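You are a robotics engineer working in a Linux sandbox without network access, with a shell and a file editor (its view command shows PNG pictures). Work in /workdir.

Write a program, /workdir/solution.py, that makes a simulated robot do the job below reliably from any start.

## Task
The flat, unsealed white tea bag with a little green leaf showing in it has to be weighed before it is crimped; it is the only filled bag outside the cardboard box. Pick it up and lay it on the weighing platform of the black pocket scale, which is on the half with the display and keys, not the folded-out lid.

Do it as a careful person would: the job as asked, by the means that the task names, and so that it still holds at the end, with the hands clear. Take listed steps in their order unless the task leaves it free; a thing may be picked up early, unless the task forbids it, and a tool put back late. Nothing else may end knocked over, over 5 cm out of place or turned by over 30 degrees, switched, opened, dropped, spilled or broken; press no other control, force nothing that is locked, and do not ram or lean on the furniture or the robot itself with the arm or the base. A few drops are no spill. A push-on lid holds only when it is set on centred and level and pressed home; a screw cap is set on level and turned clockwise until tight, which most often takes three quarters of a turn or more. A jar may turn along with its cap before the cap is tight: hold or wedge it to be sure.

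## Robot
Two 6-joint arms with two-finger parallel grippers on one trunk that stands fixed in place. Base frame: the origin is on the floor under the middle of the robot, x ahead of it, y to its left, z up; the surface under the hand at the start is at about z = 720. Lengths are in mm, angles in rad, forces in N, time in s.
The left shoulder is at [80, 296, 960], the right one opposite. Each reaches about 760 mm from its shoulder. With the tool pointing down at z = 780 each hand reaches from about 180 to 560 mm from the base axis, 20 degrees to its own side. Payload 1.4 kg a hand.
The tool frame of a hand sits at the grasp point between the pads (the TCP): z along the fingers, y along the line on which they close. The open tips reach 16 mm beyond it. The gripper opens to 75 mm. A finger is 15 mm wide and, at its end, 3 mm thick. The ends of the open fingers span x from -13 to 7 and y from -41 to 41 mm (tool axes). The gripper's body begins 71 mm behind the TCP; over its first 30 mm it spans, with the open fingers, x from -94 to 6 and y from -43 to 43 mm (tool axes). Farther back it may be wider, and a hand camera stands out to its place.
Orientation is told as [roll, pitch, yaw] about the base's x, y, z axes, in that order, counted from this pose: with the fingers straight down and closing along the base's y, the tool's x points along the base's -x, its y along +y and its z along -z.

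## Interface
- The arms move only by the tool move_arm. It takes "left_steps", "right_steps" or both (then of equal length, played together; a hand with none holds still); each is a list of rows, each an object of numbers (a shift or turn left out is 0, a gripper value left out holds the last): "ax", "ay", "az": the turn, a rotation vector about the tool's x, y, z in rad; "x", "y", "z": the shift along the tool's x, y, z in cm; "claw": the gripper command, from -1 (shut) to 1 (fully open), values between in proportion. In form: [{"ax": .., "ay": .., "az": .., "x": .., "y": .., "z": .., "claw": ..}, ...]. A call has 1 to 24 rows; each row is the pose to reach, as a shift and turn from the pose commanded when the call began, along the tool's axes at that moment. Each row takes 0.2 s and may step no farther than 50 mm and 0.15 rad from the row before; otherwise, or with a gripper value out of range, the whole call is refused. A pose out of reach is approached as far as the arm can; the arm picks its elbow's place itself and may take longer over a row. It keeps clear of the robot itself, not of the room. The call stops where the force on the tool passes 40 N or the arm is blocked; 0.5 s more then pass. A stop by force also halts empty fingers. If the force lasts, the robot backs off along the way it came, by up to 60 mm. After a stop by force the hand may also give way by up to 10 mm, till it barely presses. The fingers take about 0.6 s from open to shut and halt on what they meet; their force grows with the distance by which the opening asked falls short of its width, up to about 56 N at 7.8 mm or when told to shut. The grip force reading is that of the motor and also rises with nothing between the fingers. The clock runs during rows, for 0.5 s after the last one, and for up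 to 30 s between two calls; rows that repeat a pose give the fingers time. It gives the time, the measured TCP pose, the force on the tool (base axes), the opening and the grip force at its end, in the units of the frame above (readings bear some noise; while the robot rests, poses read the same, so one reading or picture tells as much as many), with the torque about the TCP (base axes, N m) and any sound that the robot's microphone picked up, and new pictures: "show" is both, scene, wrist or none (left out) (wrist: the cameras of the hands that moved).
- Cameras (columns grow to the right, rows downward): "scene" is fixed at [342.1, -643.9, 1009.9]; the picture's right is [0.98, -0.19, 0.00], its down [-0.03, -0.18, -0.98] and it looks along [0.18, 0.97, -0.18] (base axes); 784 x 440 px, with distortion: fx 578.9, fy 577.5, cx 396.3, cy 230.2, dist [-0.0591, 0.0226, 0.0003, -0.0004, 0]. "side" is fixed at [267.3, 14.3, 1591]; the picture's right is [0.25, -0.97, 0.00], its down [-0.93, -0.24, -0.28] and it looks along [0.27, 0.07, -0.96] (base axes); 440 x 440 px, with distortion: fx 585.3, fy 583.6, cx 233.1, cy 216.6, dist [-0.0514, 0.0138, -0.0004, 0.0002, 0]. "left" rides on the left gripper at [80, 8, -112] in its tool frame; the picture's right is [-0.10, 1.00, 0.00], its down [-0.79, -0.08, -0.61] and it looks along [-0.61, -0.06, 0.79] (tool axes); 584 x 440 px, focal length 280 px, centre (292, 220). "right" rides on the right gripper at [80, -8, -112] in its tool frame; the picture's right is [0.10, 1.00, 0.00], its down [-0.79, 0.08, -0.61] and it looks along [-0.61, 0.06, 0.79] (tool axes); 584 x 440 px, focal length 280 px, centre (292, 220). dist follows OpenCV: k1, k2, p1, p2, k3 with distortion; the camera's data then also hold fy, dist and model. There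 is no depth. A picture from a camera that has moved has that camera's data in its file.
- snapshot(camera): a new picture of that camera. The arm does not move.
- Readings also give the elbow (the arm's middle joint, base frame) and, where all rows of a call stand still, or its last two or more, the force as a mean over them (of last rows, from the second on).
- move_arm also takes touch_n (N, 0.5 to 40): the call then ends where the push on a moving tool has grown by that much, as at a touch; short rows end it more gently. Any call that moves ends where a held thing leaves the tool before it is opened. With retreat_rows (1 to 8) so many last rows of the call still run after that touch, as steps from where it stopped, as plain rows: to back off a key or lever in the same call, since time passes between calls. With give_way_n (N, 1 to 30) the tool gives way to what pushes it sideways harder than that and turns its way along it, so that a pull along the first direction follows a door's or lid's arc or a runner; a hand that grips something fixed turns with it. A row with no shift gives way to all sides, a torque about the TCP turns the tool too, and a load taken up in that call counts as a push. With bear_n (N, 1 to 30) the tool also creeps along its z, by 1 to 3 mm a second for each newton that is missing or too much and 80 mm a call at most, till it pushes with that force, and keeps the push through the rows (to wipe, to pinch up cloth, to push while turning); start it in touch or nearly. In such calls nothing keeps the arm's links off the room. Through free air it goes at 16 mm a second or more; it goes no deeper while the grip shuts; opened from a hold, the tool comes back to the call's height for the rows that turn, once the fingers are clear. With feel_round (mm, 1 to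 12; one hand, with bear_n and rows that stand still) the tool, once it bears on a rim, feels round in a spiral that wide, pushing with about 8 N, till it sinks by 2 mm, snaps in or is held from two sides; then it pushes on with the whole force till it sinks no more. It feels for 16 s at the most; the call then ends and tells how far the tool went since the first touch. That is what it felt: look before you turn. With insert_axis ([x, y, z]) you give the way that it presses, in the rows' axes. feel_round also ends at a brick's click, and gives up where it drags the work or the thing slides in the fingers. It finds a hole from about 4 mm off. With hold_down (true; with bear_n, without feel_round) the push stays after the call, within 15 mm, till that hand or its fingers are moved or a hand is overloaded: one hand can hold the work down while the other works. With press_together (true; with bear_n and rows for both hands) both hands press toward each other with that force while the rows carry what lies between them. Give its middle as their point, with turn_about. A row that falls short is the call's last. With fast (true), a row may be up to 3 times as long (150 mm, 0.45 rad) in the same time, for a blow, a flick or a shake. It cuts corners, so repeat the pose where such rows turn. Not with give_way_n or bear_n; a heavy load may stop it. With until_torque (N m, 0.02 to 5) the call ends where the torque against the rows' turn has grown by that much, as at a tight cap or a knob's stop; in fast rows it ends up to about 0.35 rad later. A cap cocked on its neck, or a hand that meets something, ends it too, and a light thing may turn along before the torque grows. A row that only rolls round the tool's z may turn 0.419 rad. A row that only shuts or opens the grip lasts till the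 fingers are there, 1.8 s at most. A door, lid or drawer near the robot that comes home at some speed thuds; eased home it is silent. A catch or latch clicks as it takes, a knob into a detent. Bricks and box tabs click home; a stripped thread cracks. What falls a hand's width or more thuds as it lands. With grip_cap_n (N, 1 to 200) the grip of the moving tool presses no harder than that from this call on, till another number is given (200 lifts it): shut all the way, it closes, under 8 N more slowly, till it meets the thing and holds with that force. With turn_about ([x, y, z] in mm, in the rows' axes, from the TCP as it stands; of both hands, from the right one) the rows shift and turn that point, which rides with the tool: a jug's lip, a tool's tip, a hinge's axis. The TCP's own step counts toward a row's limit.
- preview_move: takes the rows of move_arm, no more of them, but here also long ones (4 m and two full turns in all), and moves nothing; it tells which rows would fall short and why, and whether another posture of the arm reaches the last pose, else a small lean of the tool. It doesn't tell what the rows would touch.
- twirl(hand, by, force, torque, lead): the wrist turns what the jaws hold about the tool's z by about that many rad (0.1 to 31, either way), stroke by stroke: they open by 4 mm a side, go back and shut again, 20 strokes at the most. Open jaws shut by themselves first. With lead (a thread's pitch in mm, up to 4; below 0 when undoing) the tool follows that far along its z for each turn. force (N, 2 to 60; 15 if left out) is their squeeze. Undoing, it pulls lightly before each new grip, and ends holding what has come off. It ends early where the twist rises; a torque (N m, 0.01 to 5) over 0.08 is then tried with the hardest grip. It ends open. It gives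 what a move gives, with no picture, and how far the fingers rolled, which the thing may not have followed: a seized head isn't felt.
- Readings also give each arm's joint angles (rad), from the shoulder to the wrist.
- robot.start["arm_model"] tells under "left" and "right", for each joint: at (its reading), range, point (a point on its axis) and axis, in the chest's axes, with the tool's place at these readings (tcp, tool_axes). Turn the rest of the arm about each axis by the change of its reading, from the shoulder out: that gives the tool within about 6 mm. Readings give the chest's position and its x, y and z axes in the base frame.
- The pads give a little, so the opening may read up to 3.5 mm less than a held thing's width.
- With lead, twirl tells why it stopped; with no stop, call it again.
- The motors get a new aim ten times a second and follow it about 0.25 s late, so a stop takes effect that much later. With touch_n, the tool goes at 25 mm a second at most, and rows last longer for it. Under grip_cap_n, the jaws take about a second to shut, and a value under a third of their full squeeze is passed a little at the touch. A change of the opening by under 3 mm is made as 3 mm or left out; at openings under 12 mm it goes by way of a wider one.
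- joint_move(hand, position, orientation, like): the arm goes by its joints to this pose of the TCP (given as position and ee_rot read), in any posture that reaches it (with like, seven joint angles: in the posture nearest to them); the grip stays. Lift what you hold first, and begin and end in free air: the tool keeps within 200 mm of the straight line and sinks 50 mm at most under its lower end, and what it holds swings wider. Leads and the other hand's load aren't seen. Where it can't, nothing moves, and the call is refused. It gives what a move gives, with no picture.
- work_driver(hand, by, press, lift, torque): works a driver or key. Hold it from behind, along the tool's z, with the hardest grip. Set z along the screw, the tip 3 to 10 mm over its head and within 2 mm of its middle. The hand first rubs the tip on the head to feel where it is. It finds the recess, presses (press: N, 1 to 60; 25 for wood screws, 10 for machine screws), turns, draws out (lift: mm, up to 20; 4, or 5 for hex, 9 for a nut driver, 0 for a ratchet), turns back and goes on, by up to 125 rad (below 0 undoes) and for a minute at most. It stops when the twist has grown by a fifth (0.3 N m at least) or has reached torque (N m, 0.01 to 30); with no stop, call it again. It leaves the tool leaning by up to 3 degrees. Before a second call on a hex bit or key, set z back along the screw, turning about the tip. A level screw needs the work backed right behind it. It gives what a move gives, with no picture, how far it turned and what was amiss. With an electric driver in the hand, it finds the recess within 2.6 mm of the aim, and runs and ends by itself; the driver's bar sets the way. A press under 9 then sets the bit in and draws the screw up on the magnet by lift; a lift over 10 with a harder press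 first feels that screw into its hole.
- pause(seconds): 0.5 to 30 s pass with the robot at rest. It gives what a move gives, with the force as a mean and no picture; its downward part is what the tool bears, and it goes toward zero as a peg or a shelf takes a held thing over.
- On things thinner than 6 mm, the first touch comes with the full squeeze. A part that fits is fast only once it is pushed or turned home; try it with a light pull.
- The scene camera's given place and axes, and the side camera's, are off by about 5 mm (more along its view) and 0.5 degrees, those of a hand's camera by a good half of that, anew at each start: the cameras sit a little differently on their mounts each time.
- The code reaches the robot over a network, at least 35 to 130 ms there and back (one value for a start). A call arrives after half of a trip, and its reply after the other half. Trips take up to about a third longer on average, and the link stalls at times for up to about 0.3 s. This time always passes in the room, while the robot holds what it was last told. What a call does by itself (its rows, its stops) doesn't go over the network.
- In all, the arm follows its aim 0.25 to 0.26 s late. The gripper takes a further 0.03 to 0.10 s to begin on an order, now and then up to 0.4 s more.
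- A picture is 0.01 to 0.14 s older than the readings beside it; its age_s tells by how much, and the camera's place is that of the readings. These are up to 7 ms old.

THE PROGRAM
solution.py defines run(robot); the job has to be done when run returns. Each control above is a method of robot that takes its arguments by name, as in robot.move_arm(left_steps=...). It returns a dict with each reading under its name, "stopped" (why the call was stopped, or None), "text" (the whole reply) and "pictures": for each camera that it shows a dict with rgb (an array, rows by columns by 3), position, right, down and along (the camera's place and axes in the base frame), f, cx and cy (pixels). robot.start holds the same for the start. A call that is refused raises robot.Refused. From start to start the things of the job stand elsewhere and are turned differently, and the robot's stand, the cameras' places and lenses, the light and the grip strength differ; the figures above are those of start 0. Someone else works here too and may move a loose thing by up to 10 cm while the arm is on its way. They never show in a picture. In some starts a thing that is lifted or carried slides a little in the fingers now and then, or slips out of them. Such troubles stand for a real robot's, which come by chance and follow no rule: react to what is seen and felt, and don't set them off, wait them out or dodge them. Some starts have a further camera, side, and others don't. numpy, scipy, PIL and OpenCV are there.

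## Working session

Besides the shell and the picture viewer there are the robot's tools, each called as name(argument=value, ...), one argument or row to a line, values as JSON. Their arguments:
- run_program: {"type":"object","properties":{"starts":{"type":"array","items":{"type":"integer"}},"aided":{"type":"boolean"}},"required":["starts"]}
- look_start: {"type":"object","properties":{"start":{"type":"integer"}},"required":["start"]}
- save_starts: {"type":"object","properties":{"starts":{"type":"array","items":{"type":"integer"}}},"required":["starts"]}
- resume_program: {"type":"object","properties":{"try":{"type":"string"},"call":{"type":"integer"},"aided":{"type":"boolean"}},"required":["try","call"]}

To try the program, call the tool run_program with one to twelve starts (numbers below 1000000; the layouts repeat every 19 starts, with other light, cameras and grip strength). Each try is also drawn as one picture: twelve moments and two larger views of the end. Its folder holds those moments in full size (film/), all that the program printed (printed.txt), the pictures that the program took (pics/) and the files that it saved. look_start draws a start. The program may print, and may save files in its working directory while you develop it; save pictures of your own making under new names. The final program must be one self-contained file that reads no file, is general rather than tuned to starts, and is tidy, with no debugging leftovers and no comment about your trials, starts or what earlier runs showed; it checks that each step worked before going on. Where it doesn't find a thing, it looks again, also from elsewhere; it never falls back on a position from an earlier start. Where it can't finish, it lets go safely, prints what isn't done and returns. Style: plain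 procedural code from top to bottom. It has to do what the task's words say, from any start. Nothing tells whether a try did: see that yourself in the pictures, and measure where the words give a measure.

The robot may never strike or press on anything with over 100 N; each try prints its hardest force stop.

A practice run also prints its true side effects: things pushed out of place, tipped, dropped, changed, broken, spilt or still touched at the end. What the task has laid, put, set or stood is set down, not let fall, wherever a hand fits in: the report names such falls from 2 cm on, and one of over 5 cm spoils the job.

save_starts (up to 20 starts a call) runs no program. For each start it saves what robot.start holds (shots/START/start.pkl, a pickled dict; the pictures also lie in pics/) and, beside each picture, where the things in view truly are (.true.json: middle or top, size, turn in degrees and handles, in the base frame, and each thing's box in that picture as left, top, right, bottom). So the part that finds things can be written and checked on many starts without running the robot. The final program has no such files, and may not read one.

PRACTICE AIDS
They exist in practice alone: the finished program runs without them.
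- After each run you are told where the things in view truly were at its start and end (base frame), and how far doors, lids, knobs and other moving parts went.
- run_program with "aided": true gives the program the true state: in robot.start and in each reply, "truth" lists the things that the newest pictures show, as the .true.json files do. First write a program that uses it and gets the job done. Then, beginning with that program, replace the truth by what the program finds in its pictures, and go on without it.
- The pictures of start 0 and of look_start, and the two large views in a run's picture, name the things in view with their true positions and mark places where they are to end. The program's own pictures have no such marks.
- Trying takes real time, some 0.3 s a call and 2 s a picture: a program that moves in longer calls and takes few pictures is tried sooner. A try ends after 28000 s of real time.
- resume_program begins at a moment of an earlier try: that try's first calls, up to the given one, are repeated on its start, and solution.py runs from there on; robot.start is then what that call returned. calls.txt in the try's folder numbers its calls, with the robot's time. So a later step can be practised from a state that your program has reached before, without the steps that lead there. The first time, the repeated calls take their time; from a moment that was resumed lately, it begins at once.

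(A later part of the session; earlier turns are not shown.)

run_program(
  starts=[100,101,102,103,104,105,106,107],
)

```text
start 100: the program ran to its end; ended at 81 s after 42 calls; force stops 0; side effects: none; picture: runs/013_start100/film.png
truly, at the start (base frame, mm): unsealed tea bag middle [499.0, 163.0, 725.0], its own corners [[521.0, 203.0, 726.0], [467.0, 196.0, 726.0], [477.0, 126.0, 725.0], [531.0, 134.0, 725.0]], 100% lying open; scale platform top [648.0, -29.0, 740.0], turned -20.0 degrees; dried leaf middle [474.0, 76.0, 724.0], turned 45.0 degrees; dried leaf middle [486.0, 88.0, 724.0], turned 8.0 degrees; crimping iron jaw middle [501.0, 7.0, 735.0], turned to 16.0 degrees (shut 16.0, open 0.0); mini crimping iron middle [532.0, -12.0, 735.0], turned 93.0 degrees; dried leaf middle [545.0, 398.0, 724.0], turned 15.0 degrees; leaf sack middle [627.0, -307.0, 908.0], turned -90.0 degrees; scale power key middle [647.0, -81.0, 737.0], slid to -0.0 (shut 0.0, open 2.0); plastic plate middle [665.0, 160.0, 734.0], turned -90.0 degrees; pocket scale middle [641.0, -41.0, 732.0], turned -20.0 degrees; scale tare key middle [650.0, -70.0, 737.0], slid to -0.0 (shut 0.0, open 2.0); plastic spoon middle [669.0, 126.0, 730.0], turned 71.0 degrees; dried leaf middle [621.0, 404.0, 724.0], turned -28.0 degrees; scale lid middle [698.0, -62.0, 739.0], turned to 180.0 degrees (shut 0.0, open 180.0)
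truly, at the end (base frame, mm): unsealed tea bag middle [645.0, -29.0, 743.0], its own corners [[680.0, -7.0, 741.0], [628.0, 10.0, 740.0], [614.0, -57.0, 744.0], [668.0, -61.0, 741.0]], 95% lying open; scale platform top [648.0, -29.0, 740.0], turned -20.0 degrees; crimping iron jaw middle [501.0, 7.0, 735.0], turned to 16.0 degrees (shut 16.0, open 0.0); crimping iron switch middle [539.0, -31.0, 747.0], slid to 7.0 (shut 0.0, open 7.0); mini crimping iron middle [532.0, -12.0, 735.0], turned 93.0 degrees; dried leaf middle [474.0, 76.0, 724.0], turned 45.0 degrees; dried leaf middle [486.0, 88.0, 724.0], turned 8.0 degrees; pocket scale middle [641.0, -41.0, 732.0], turned -20.0 degrees; scale power key middle [647.0, -81.0, 737.0], slid to -0.0 (shut 0.0, open 2.0); scale tare key middle [650.0, -70.0, 737.0], slid to -0.0 (shut 0.0, open 2.0); dried leaf middle [545.0, 398.0, 724.0], turned 15.0 degrees; scale lid middle [698.0, -62.0, 739.0], turned to 180.0 degrees (shut 0.0, open 180.0); plastic spoon middle [669.0, 126.0, 730.0], turned 71.0 degrees; plastic plate middle [665.0, 160.0, 734.0], turned -90.0 degrees; leaf sack middle [627.0, -307.0, 908.0], turned -90.0 degrees; dried leaf middle [621.0, 404.0, 724.0], turned -28.0 degrees
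truly, parts that move: crimping iron jaw turns from 16 (shut) to 0 (open) degrees: 16 at the start, 16 to 16 on the way, 16 at the end; scale power key slides from 0 (shut) to 2 (open) mm: -0 at the start, -0 to -0 on the way, -0 at the end; scale tare key slides from 0 (shut) to 2 (open) mm: -0 at the start, -0 to -0 on the way, -0 at the end; scale lid turns from 0 (shut) to 180 (open) degrees: 180 at the start, 180 to 180 on the way, 180 at the end; crimping iron switch slides from 0 (shut) to 7 (open) mm: 7 at the start, 7 to 7 on the way, 7 at the end
pinch 18 [518.5 166.5 721.9] flat True cost -19.1 1.6
off [-8.3 -1.9  4. ] fit 0.93 cost -10.2
The tea bag lies on the weighing platform.

start 101: the program ran to its end; ended at 76 s after 42 calls; force stops 0; side effects: none; picture: runs/013_start101/film.png
truly, at the start (base frame, mm): unsealed tea bag middle [499.0, 113.0, 725.0], its own corners [[521.0, 153.0, 726.0], [467.0, 146.0, 726.0], [477.0, 76.0, 725.0], [531.0, 84.0, 725.0]], 100% lying open; scale platform top [658.0, -105.0, 740.0], turned -154.0 degrees; crimping iron jaw middle [501.0, -43.0, 735.0], turned to 16.0 degrees (shut 16.0, open 0.0); mini crimping iron middle [532.0, -62.0, 735.0], turned 93.0 degrees; dried leaf middle [474.0, 26.0, 724.0], turned 45.0 degrees; dried leaf middle [486.0, 38.0, 724.0], turned 8.0 degrees; dried leaf middle [552.0, 294.0, 724.0], turned -15.0 degrees; scale lid middle [599.0, -119.0, 739.0], turned to 180.0 degrees (shut 0.0, open 180.0); dried leaf middle [545.0, 348.0, 724.0], turned 15.0 degrees; scale power key middle [621.0, -68.0, 737.0], slid to -0.0 (shut 0.0, open 2.0); scale tare key middle [626.0, -78.0, 737.0], slid to -0.0 (shut 0.0, open 2.0); leaf sack middle [627.0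, -357.0, 908.0], turned -90.0 degrees; pocket scale middle [654.0, -92.0, 732.0], turned -154.0 degrees; dried leaf middle [621.0, 354.0, 724.0], turned -28.0 degrees; plastic plate middle [665.0, 110.0, 734.0], turned -90.0 degrees; plastic spoon middle [669.0, 76.0, 730.0], turned 71.0 degrees
truly, at the end (base frame, mm): unsealed tea bag middle [658.0, -105.0, 743.0], its own corners [[681.0, -74.0, 740.0], [629.0, -75.0, 746.0], [634.0, -137.0, 743.0], [688.0, -128.0, 740.0]], 88% lying open; scale platform top [658.0, -105.0, 740.0], turned -153.0 degrees; crimping iron jaw middle [501.0, -43.0, 735.0], turned to 16.0 degrees (shut 16.0, open 0.0); dried leaf middle [474.0, 26.0, 724.0], turned 45.0 degrees; crimping iron switch middle [539.0, -81.0, 747.0], slid to 7.0 (shut 0.0, open 7.0); mini crimping iron middle [532.0, -62.0, 735.0], turned 93.0 degrees; dried leaf middle [486.0, 38.0, 724.0], turned 8.0 degrees; scale lid middle [599.0, -119.0, 739.0], turned to 180.0 degrees (shut 0.0, open 180.0); scale power key middle [621.0, -68.0, 737.0], slid to -0.0 (shut 0.0, open 2.0); scale tare key middle [626.0, -78.0, 737.0], slid to -0.0 (shut 0.0, open 2.0); pocket scale middle [654.0, -92.0, 732.0], turned -153.0 degrees; dried leaf middle [545.0, 348.0, 724.0], turned 15.0 degrees; dried leaf middle [552.0, 294.0, 724.0], turned -15.0 degrees; plastic spoon middle [669.0, 76.0, 730.0], turned 71.0 degrees; plastic plate middle [665.0, 110.0, 734.0], turned -90.0 degrees; dry stalk middle [647.0, -191.0, 724.0], turned -90.0 degrees
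truly, parts that move: crimping iron jaw turns from 16 (shut) to 0 (open) degrees: 16 at the start, 16 to 16 on the way, 16 at the end; scale lid turns from 0 (shut) to 180 (open) degrees: 180 at the start, 180 to 180 on the way, 180 at the end; scale power key slides from 0 (shut) to 2 (open) mm: -0 at the start, -0 to -0 on the way, -0 at the end; scale tare key slides from 0 (shut) to 2 (open) mm: -0 at the start, -0 to -0 on the way, -0 at the end; crimping iron switch slides from 0 (shut) to 7 (open) mm: 7 at the start, 7 to 7 on the way, 7 at the end
pinch 18 [507.  124.3 729.9] flat True cost -19.4 1.5
off [-2.   0.6  4. ] fit 1.00 cost -6.6
The tea bag lies on the weighing platform.

start 102: the program ran to its end; ended at 79 s after 41 calls; force stops 0; side effects: none; picture: runs/013_start102/film.png
truly, at the start (base frame, mm): unsealed tea bag middle [499.0, 163.0, 725.0], its own corners [[521.0, 203.0, 726.0], [467.0, 196.0, 726.0], [477.0, 126.0, 725.0], [531.0, 134.0, 725.0]], 100% lying open; scale platform top [630.0, -66.0, 740.0], turned -107.0 degrees; dried leaf middle [486.0, 88.0, 724.0], turned 8.0 degrees; dried leaf middle [474.0, 76.0, 724.0], turned 45.0 degrees; crimping iron jaw middle [501.0, 7.0, 735.0], turned to 16.0 degrees (shut 16.0, open 0.0); dried leaf middle [545.0, 398.0, 724.0], turned 15.0 degrees; mini crimping iron middle [532.0, -12.0, 735.0], turned 93.0 degrees; scale power key middle [578.0, -68.0, 737.0], slid to -0.0 (shut 0.0, open 2.0); scale lid middle [600.0, -119.0, 739.0], turned to 180.0 degrees (shut 0.0, open 180.0); leaf sack middle [627.0, -307.0, 908.0], turned -90.0 degrees; scale tare key middle [588.0, -71.0, 737.0], slid to -0.0 (shut 0.0, open 2.0); pocket scale middle [617.0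, -60.0, 732.0], turned -107.0 degrees; dried leaf middle [621.0, 404.0, 724.0], turned -28.0 degrees; plastic plate middle [665.0, 160.0, 734.0], turned -90.0 degrees; plastic spoon middle [669.0, 126.0, 730.0], turned 71.0 degrees; crimping iron cord middle [552.0, -440.0, 729.0]
truly, at the end (base frame, mm): unsealed tea bag middle [626.0, -63.0, 743.0], its own corners [[665.0, -52.0, 741.0], [617.0, -24.0, 741.0], [589.0, -77.0, 744.0], [640.0, -97.0, 743.0]], 89% lying open; scale platform top [630.0, -66.0, 740.0], turned -107.0 degrees; crimping iron jaw middle [501.0, 7.0, 735.0], turned to 16.0 degrees (shut 16.0, open 0.0); crimping iron switch middle [539.0, -31.0, 747.0], slid to 7.0 (shut 0.0, open 7.0); mini crimping iron middle [532.0, -12.0, 735.0], turned 93.0 degrees; dried leaf middle [474.0, 76.0, 724.0], turned 45.0 degrees; scale power key middle [578.0, -68.0, 737.0], slid to -0.0 (shut 0.0, open 2.0); dried leaf middle [486.0, 88.0, 724.0], turned 8.0 degrees; scale tare key middle [589.0, -71.0, 737.0], slid to -0.0 (shut 0.0, open 2.0); scale lid middle [600.0, -119.0, 739.0], turned to 180.0 degrees (shut 0.0, open 180.0); pocket scale middle [617.0, -60.0, 732.0], turned -107.0 degrees; dried leaf middle [545.0, 398.0, 724.0], turned 15.0 degrees; plastic spoon middle [669.0, 126.0, 730.0], turned 71.0 degrees; leaf sack middle [627.0, -307.0, 908.0], turned -90.0 degrees; plastic plate middle [665.0, 160.0, 734.0], turned -90.0 degrees; dried leaf middle [621.0, 404.0, 724.0], turned -28.0 degrees
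truly, parts that move: crimping iron jaw turns from 16 (shut) to 0 (open) degrees: 16 at the start, 16 to 16 on the way, 16 at the end; scale power key slides from 0 (shut) to 2 (open) mm: -0 at the start, -0 to -0 on the way, -0 at the end; scale lid turns from 0 (shut) to 180 (open) degrees: 180 at the start, 180 to 180 on the way, 180 at the end; scale tare key slides from 0 (shut) to 2 (open) mm: -0 at the start, -0 to -0 on the way, -0 at the end; crimping iron switch slides from 0 (shut) to 7 (open) mm: 7 at the start, 7 to 7 on the way, 7 at the end
pinch 18 [502.3 177.5 734.9] flat True cost -18.9 1.6
off [-5.   2.5  4. ] fit 0.94 cost -5.1
The tea bag lies on the weighing platform.

start 103: the program ran to its end; ended at 86 s after 41 calls; force stops 0; side effects: none; picture: runs/013_start103/film.png
truly, at the start (base frame, mm): unsealed tea bag middle [499.0, 113.0, 725.0], its own corners [[521.0, 153.0, 726.0], [467.0, 146.0, 726.0], [477.0, 76.0, 725.0], [531.0, 84.0, 725.0]], 100% lying open; scale platform top [649.0, -111.0, 740.0], turned -82.0 degrees; crimping iron jaw middle [501.0, -43.0, 735.0], turned to 16.0 degrees (shut 16.0, open 0.0); dried leaf middle [474.0, 26.0, 724.0], turned 45.0 degrees; mini crimping iron middle [532.0, -62.0, 735.0], turned 93.0 degrees; dried leaf middle [486.0, 38.0, 724.0], turned 8.0 degrees; scale power key middle [603.0, -135.0, 737.0], slid to -0.0 (shut 0.0, open 2.0); scale tare key middle [614.0, -133.0, 737.0], slid to -0.0 (shut 0.0, open 2.0); dried leaf middle [552.0, 294.0, 724.0], turned -15.0 degrees; pocket scale middle [636.0, -111.0, 732.0], turned -82.0 degrees; scale lid middle [644.0, -171.0, 739.0], turned to 180.0 degrees (shut 0.0, open 180.0); dried leaf middle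 [545.0, 348.0, 724.0], turned 15.0 degrees; leaf sack middle [627.0, -357.0, 908.0], turned -90.0 degrees; plastic plate middle [665.0, 110.0, 734.0], turned -90.0 degrees; plastic spoon middle [669.0, 76.0, 730.0], turned 71.0 degrees; dried leaf middle [621.0, 354.0, 724.0], turned -28.0 degrees
truly, at the end (base frame, mm): unsealed tea bag middle [651.0, -115.0, 742.0], its own corners [[680.0, -88.0, 742.0], [626.0, -81.0, 742.0], [628.0, -150.0, 744.0], [681.0, -137.0, 743.0]], 94% lying open; scale platform top [650.0, -111.0, 740.0], turned -82.0 degrees; crimping iron jaw middle [501.0, -43.0, 735.0], turned to 16.0 degrees (shut 16.0, open 0.0); dried leaf middle [474.0, 26.0, 724.0], turned 45.0 degrees; crimping iron switch middle [539.0, -81.0, 747.0], slid to 7.0 (shut 0.0, open 7.0); mini crimping iron middle [532.0, -62.0, 735.0], turned 93.0 degrees; dried leaf middle [486.0, 38.0, 724.0], turned 8.0 degrees; scale power key middle [603.0, -135.0, 737.0], slid to -0.0 (shut 0.0, open 2.0); scale tare key middle [614.0, -133.0, 737.0], slid to -0.0 (shut 0.0, open 2.0); pocket scale middle [636.0, -111.0, 732.0], turned -82.0 degrees; scale lid middle [645.0, -171.0, 739.0], turned to 180.0 degrees (shut 0.0, open 180.0); dried leaf middle [545.0, 348.0, 724.0], turned 15.0 degrees; dried leaf middle [552.0, 294.0, 724.0], turned -15.0 degrees; plastic spoon middle [669.0, 76.0, 730.0], turned 71.0 degrees; plastic plate middle [665.0, 110.0, 734.0], turned -90.0 degrees; dried leaf middle [601.0, 428.0, 724.0], turned -55.0 degrees
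truly, parts that move: crimping iron jaw turns from 16 (shut) to 0 (open) degrees: 16 at the start, 16 to 16 on the way, 16 at the end; scale power key slides from 0 (shut) to 2 (open) mm: -0 at the start, -0 to -0 on the way, -0 at the end; scale tare key slides from 0 (shut) to 2 (open) mm: -0 at the start, -0 to -0 on the way, -0 at the end; scale lid turns from 0 (shut) to 180 (open) degrees: 180 at the start, 180 to 180 on the way, 180 at the end; crimping iron switch slides from 0 (shut) to 7 (open) mm: 7 at the start, 7 to 7 on the way, 7 at the end
pinch 18 [512.1 119.7 726.7] flat True cost -18.8 1.5
off [-1.2 -3.4  4. ] fit 0.82 cost -6.7
The tea bag lies on the weighing platform.

start 104: the program ran to its end; ended at 75 s after 42 calls; force stops 0; side effects: none; picture: runs/013_start104/film.png
truly, at the start (base frame, mm): unsealed tea bag middle [499.0, 113.0, 725.0], its own corners [[521.0, 153.0, 726.0], [467.0, 146.0, 726.0], [477.0, 76.0, 725.0], [531.0, 84.0, 725.0]], 100% lying open; scale platform top [596.0, -82.0, 740.0], turned 0.0 degrees; crimping iron jaw middle [501.0, -43.0, 735.0], turned to 16.0 degrees (shut 16.0, open 0.0); dried leaf middle [474.0, 26.0, 724.0], turned 45.0 degrees; mini crimping iron middle [532.0, -62.0, 735.0], turned 93.0 degrees; dried leaf middle [486.0, 38.0, 724.0], turned 8.0 degrees; pocket scale middle [594.0, -95.0, 732.0], turned 0.0 degrees; scale tare key middle [613.0, -119.0, 737.0], slid to -0.0 (shut 0.0, open 2.0); scale power key middle [613.0, -130.0, 737.0], slid to -0.0 (shut 0.0, open 2.0); dried leaf middle [552.0, 294.0, 724.0], turned -15.0 degrees; leaf sack middle [627.0, -357.0, 908.0], turned -90.0 degrees; scale lid middle [655.0, -95.0, 739.0], turned to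 180.0 degrees (shut 0.0, open 180.0); dried leaf middle [545.0, 348.0, 724.0], turned 15.0 degrees; dry stalk middle [647.0, -191.0, 724.0], turned -90.0 degrees; plastic plate middle [665.0, 110.0, 734.0], turned -90.0 degrees
truly, at the end (base frame, mm): unsealed tea bag middle [592.0, -80.0, 743.0], its own corners [[624.0, -56.0, 742.0], [570.0, -48.0, 740.0], [561.0, -102.0, 742.0], [614.0, -110.0, 744.0]], 84% lying open; scale platform top [596.0, -82.0, 740.0], turned 0.0 degrees; crimping iron jaw middle [501.0, -43.0, 735.0], turned to 16.0 degrees (shut 16.0, open 0.0); dried leaf middle [474.0, 26.0, 724.0], turned 45.0 degrees; crimping iron switch middle [539.0, -81.0, 747.0], slid to 7.0 (shut 0.0, open 7.0); mini crimping iron middle [532.0, -62.0, 735.0], turned 93.0 degrees; dried leaf middle [486.0, 38.0, 724.0], turned 8.0 degrees; pocket scale middle [594.0, -95.0, 732.0], turned 0.0 degrees; scale tare key middle [613.0, -119.0, 737.0], slid to -0.0 (shut 0.0, open 2.0); scale power key middle [613.0, -130.0, 737.0], slid to -0.0 (shut 0.0, open 2.0); scale lid middle [655.0, -95.0, 739.0], turned to 180.0 degrees (shut 0.0, open 180.0); dried leaf middle [545.0, 348.0, 724.0], turned 15.0 degrees; plastic spoon middle [669.0, 76.0, 730.0], turned 71.0 degrees; dried leaf middle [552.0, 294.0, 724.0], turned -15.0 degrees; plastic plate middle [665.0, 110.0, 734.0], turned -90.0 degrees; dry stalk middle [647.0, -191.0, 724.0], turned -90.0 degrees
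truly, parts that move: crimping iron jaw turns from 16 (shut) to 0 (open) degrees: 16 at the start, 16 to 16 on the way, 16 at the end; scale tare key slides from 0 (shut) to 2 (open) mm: -0 at the start, -0 to -0 on the way, -0 at the end; scale power key slides from 0 (shut) to 2 (open) mm: -0 at the start, -0 to -0 on the way, -0 at the end; scale lid turns from 0 (shut) to 180 (open) degrees: 180 at the start, 180 to 180 on the way, 180 at the end; crimping iron switch slides from 0 (shut) to 7 (open) mm: 7 at the start, 7 to 7 on the way, 7 at the end
pinch 18 [496.2 122.3 730.4] flat True cost -19.4 1.4
off [-0.1  1.3  4. ] fit 0.78 cost -3.9
The tea bag lies on the weighing platform.

start 105: the program ran to its end; ended at 78 s after 40 calls; force stops 0; side effects: none; picture: runs/013_start105/film.png
truly, at the start (base frame, mm): unsealed tea bag middle [499.0, 163.0, 725.0], its own corners [[521.0, 203.0, 726.0], [467.0, 196.0, 726.0], [477.0, 127.0, 725.0], [531.0, 134.0, 725.0]], 100% lying open; scale platform top [654.0, -47.0, 740.0], turned -105.0 degrees; crimping iron jaw middle [501.0, 7.0, 735.0], turned to 16.0 degrees (shut 16.0, open 0.0); mini crimping iron middle [532.0, -12.0, 735.0], turned 93.0 degrees; dried leaf middle [474.0, 76.0, 724.0], turned 45.0 degrees; dried leaf middle [486.0, 88.0, 724.0], turned 8.0 degrees; scale power key middle [602.0, -51.0, 737.0], slid to -0.0 (shut 0.0, open 2.0); scale tare key middle [613.0, -54.0, 737.0], slid to -0.0 (shut 0.0, open 2.0); scale lid middle [626.0, -101.0, 739.0], turned to 180.0 degrees (shut 0.0, open 180.0); leaf sack middle [627.0, -307.0, 908.0], turned -90.0 degrees; pocket scale middle [641.0, -42.0, 732.0], turned -105.0 degrees; dried leaf middle [551.0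, 344.0, 724.0], turned -15.0 degrees; dried leaf middle [545.0, 398.0, 724.0], turned 15.0 degrees
truly, at the end (base frame, mm): unsealed tea bag middle [649.0, -45.0, 743.0], its own corners [[687.0, -30.0, 742.0], [638.0, -5.0, 741.0], [614.0, -66.0, 745.0], [667.0, -78.0, 741.0]], 92% lying open; scale platform top [654.0, -47.0, 740.0], turned -105.0 degrees; crimping iron jaw middle [501.0, 7.0, 735.0], turned to 16.0 degrees (shut 16.0, open 0.0); crimping iron switch middle [539.0, -31.0, 747.0], slid to 7.0 (shut 0.0, open 7.0); mini crimping iron middle [532.0, -12.0, 735.0], turned 93.0 degrees; dried leaf middle [474.0, 76.0, 724.0], turned 45.0 degrees; dried leaf middle [486.0, 88.0, 724.0], turned 8.0 degrees; scale power key middle [602.0, -51.0, 737.0], slid to -0.0 (shut 0.0, open 2.0); scale tare key middle [613.0, -54.0, 737.0], slid to -0.0 (shut 0.0, open 2.0); scale lid middle [626.0, -101.0, 739.0], turned to 180.0 degrees (shut 0.0, open 180.0); pocket scale middle [641.0, -42.0, 732.0], turned -105.0 degrees; dried leaf middle [551.0, 344.0, 724.0], turned -15.0 degrees; dried leaf middle [545.0, 398.0, 724.0], turned 15.0 degrees; plastic spoon middle [669.0, 126.0, 730.0], turned 71.0 degrees; leaf sack middle [627.0, -307.0, 908.0], turned -90.0 degrees; plastic plate middle [665.0, 160.0, 734.0], turned -90.0 degrees
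truly, parts that move: crimping iron jaw turns from 16 (shut) to 0 (open) degrees: 16 at the start, 16 to 16 on the way, 16 at the end; scale power key slides from 0 (shut) to 2 (open) mm: -0 at the start, -0 to -0 on the way, -0 at the end; scale tare key slides from 0 (shut) to 2 (open) mm: -0 at the start, -0 to -0 on the way, -0 at the end; scale lid turns from 0 (shut) to 180 (open) degrees: 180 at the start, 180 to 180 on the way, 180 at the end; crimping iron switch slides from 0 (shut) to 7 (open) mm: 7 at the start, 7 to 7 on the way, 7 at the end
pinch 18 [504.5 177.4 735.8] flat True cost -18.4 1.5
off [-6.4  2.7  4. ] fit 0.97 cost -6.2
The tea bag lies on the weighing platform.

start 106: the program ran to its end; ended at 79 s after 40 calls; force stops 0; side effects: none; picture: runs/013_start106/film.png
truly, at the start (base frame, mm): unsealed tea bag middle [499.0, 113.0, 725.0], its own corners [[521.0, 153.0, 726.0], [467.0, 146.0, 726.0], [477.0, 76.0, 725.0], [531.0, 84.0, 725.0]], 100% lying open; scale platform top [628.0, -118.0, 740.0], turned -97.0 degrees; dried leaf middle [486.0, 38.0, 724.0], turned 8.0 degrees; dried leaf middle [474.0, 26.0, 724.0], turned 45.0 degrees; crimping iron jaw middle [501.0, -43.0, 735.0], turned to 16.0 degrees (shut 16.0, open 0.0); dried leaf middle [545.0, 348.0, 724.0], turned 15.0 degrees; mini crimping iron middle [532.0, -62.0, 735.0], turned 93.0 degrees; crimping iron switch middle [539.0, -81.0, 747.0], slid to 7.0 (shut 0.0, open 7.0); plastic plate middle [665.0, 110.0, 734.0], turned -90.0 degrees; plastic spoon middle [669.0, 76.0, 730.0], turned 71.0 degrees; dried leaf middle [621.0, 354.0, 724.0], turned -28.0 degrees; scale power key middle [578.0, -129.0, 737.0], slid to -0.0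 (shut 0.0, open 2.0); scale tare key middle [588.0, -130.0, 737.0], slid to -0.0 (shut 0.0, open 2.0); scale lid middle [608.0, -175.0, 739.0], turned to 180.0 degrees (shut 0.0, open 180.0); leaf sack middle [627.0, -357.0, 908.0], turned -90.0 degrees; pocket scale middle [615.0, -114.0, 732.0], turned -97.0 degrees
truly, at the end (base frame, mm): unsealed tea bag middle [627.0, -118.0, 743.0], its own corners [[660.0, -97.0, 741.0], [607.0, -81.0, 739.0], [598.0, -148.0, 744.0], [652.0, -147.0, 743.0]], 89% lying open; scale platform top [628.0, -118.0, 740.0], turned -97.0 degrees; crimping iron jaw middle [501.0, -43.0, 735.0], turned to 16.0 degrees (shut 16.0, open 0.0); dried leaf middle [474.0, 26.0, 724.0], turned 45.0 degrees; crimping iron switch middle [539.0, -81.0, 747.0], slid to 7.0 (shut 0.0, open 7.0); dried leaf middle [486.0, 38.0, 724.0], turned 8.0 degrees; mini crimping iron middle [532.0, -62.0, 735.0], turned 93.0 degrees; scale power key middle [578.0, -129.0, 737.0], slid to -0.0 (shut 0.0, open 2.0); scale tare key middle [589.0, -130.0, 737.0], slid to -0.0 (shut 0.0, open 2.0); pocket scale middle [615.0, -114.0, 732.0], turned -97.0 degrees; scale lid middle [608.0, -175.0, 739.0], turned to 180.0 degrees (shut 0.0, open 180.0); dried leaf middle [545.0, 348.0, 724.0], turned 15.0 degrees; plastic spoon middle [669.0, 76.0, 730.0], turned 71.0 degrees; plastic plate middle [665.0, 110.0, 734.0], turned -90.0 degrees; dried leaf middle [621.0, 354.0, 724.0], turned -28.0 degrees; leaf sack middle [627.0, -357.0, 908.0], turned -90.0 degrees
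truly, parts that move: crimping iron jaw turns from 16 (shut) to 0 (open) degrees: 16 at the start, 16 to 16 on the way, 16 at the end; crimping iron switch slides from 0 (shut) to 7 (open) mm: 7 at the start, 7 to 7 on the way, 7 at the end; scale power key slides from 0 (shut) to 2 (open) mm: -0 at the start, -0 to -0 on the way, -0 at the end; scale tare key slides from 0 (shut) to 2 (open) mm: -0 at the start, -0 to -0 on the way, -0 at the end; scale lid turns from 0 (shut) to 180 (open) degrees: 180 at the start, 180 to 180 on the way, 180 at the end
pinch 18 [511.3 117.  722. ] flat True cost -19.1 1.4
off [-3.1  0.   4. ] fit 0.88 cost -7.5
The tea bag lies on the weighing platform.

start 107: the program ran to its end; ended at 76 s after 41 calls; force stops 0; side effects: none; picture: runs/013_start107/film.png
truly, at the start (base frame, mm): unsealed tea bag middle [549.0, 113.0, 725.0], its own corners [[571.0, 153.0, 726.0], [517.0, 146.0, 726.0], [527.0, 76.0, 725.0], [581.0, 84.0, 725.0]], 100% lying open; scale platform top [673.0, -91.0, 740.0], turned -30.0 degrees; dried leaf middle [524.0, 26.0, 724.0], turned 45.0 degrees; dried leaf middle [536.0, 38.0, 724.0], turned 8.0 degrees; crimping iron jaw middle [551.0, -43.0, 735.0], turned to 16.0 degrees (shut 16.0, open 0.0); dried leaf middle [602.0, 294.0, 724.0], turned -15.0 degrees; mini crimping iron middle [582.0, -62.0, 735.0], turned 93.0 degrees; scale power key middle [663.0, -142.0, 737.0], slid to -0.0 (shut 0.0, open 2.0); dried leaf middle [671.0, 354.0, 724.0], turned -28.0 degrees; plastic plate middle [715.0, 110.0, 734.0], turned -90.0 degrees; scale tare key middle [668.0, -132.0, 737.0], slid to -0.0 (shut 0.0, open 2.0); pocket scale middle [664.0, -102.0, 732.0], turned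 -30.0 degrees; plastic spoon middle [719.0, 76.0, 730.0], turned 71.0 degrees; leaf sack middle [677.0, -357.0, 908.0], turned -90.0 degrees
truly, at the end (base frame, mm): unsealed tea bag middle [672.0, -90.0, 743.0], its own corners [[705.0, -67.0, 741.0], [652.0, -56.0, 741.0], [639.0, -113.0, 742.0], [693.0, -122.0, 742.0]], 89% lying open; scale platform top [673.0, -91.0, 740.0], turned -30.0 degrees; crimping iron jaw middle [551.0, -43.0, 735.0], turned to 16.0 degrees (shut 16.0, open 0.0); dried leaf middle [524.0, 26.0, 724.0], turned 45.0 degrees; dried leaf middle [536.0, 38.0, 724.0], turned 8.0 degrees; crimping iron switch middle [589.0, -81.0, 747.0], slid to 7.0 (shut 0.0, open 7.0); mini crimping iron middle [582.0, -62.0, 735.0], turned 93.0 degrees; pocket scale middle [664.0, -102.0, 732.0], turned -30.0 degrees; scale power key middle [663.0, -142.0, 737.0], slid to -0.0 (shut 0.0, open 2.0); scale tare key middle [668.0, -132.0, 737.0], slid to -0.0 (shut 0.0, open 2.0); scale lid middle [717.0, -132.0, 739.0], turned to 180.0 degrees (shut 0.0, open 180.0); dried leaf middle [602.0, 294.0, 724.0], turned -15.0 degrees; plastic spoon middle [719.0, 76.0, 730.0], turned 71.0 degrees; plastic plate middle [715.0, 110.0, 734.0], turned -90.0 degrees; dried leaf middle [671.0, 354.0, 724.0], turned -28.0 degrees; leaf sack middle [677.0, -357.0, 908.0], turned -90.0 degrees
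truly, parts that move: crimping iron jaw turns from 16 (shut) to 0 (open) degrees: 16 at the start, 16 to 16 on the way, 16 at the end; scale power key slides from 0 (shut) to 2 (open) mm: -0 at the start, -0 to -0 on the way, -0 at the end; scale tare key slides from 0 (shut) to 2 (open) mm: -0 at the start, -0 to -0 on the way, -0 at the end; scale lid turns from 0 (shut) to 180 (open) degrees: 180 at the start, 180 to 180 on the way, 180 at the end; crimping iron switch slides from 0 (shut) to 7 (open) mm: 7 at the start, 7 to 7 on the way, 7 at the end
pinch 18 [558.1 119.4 726. ] flat True cost -18.4 1.6
off [-4.8 -1.   4. ] fit 0.93 cost -4.1
The tea bag lies on the weighing platform.
```

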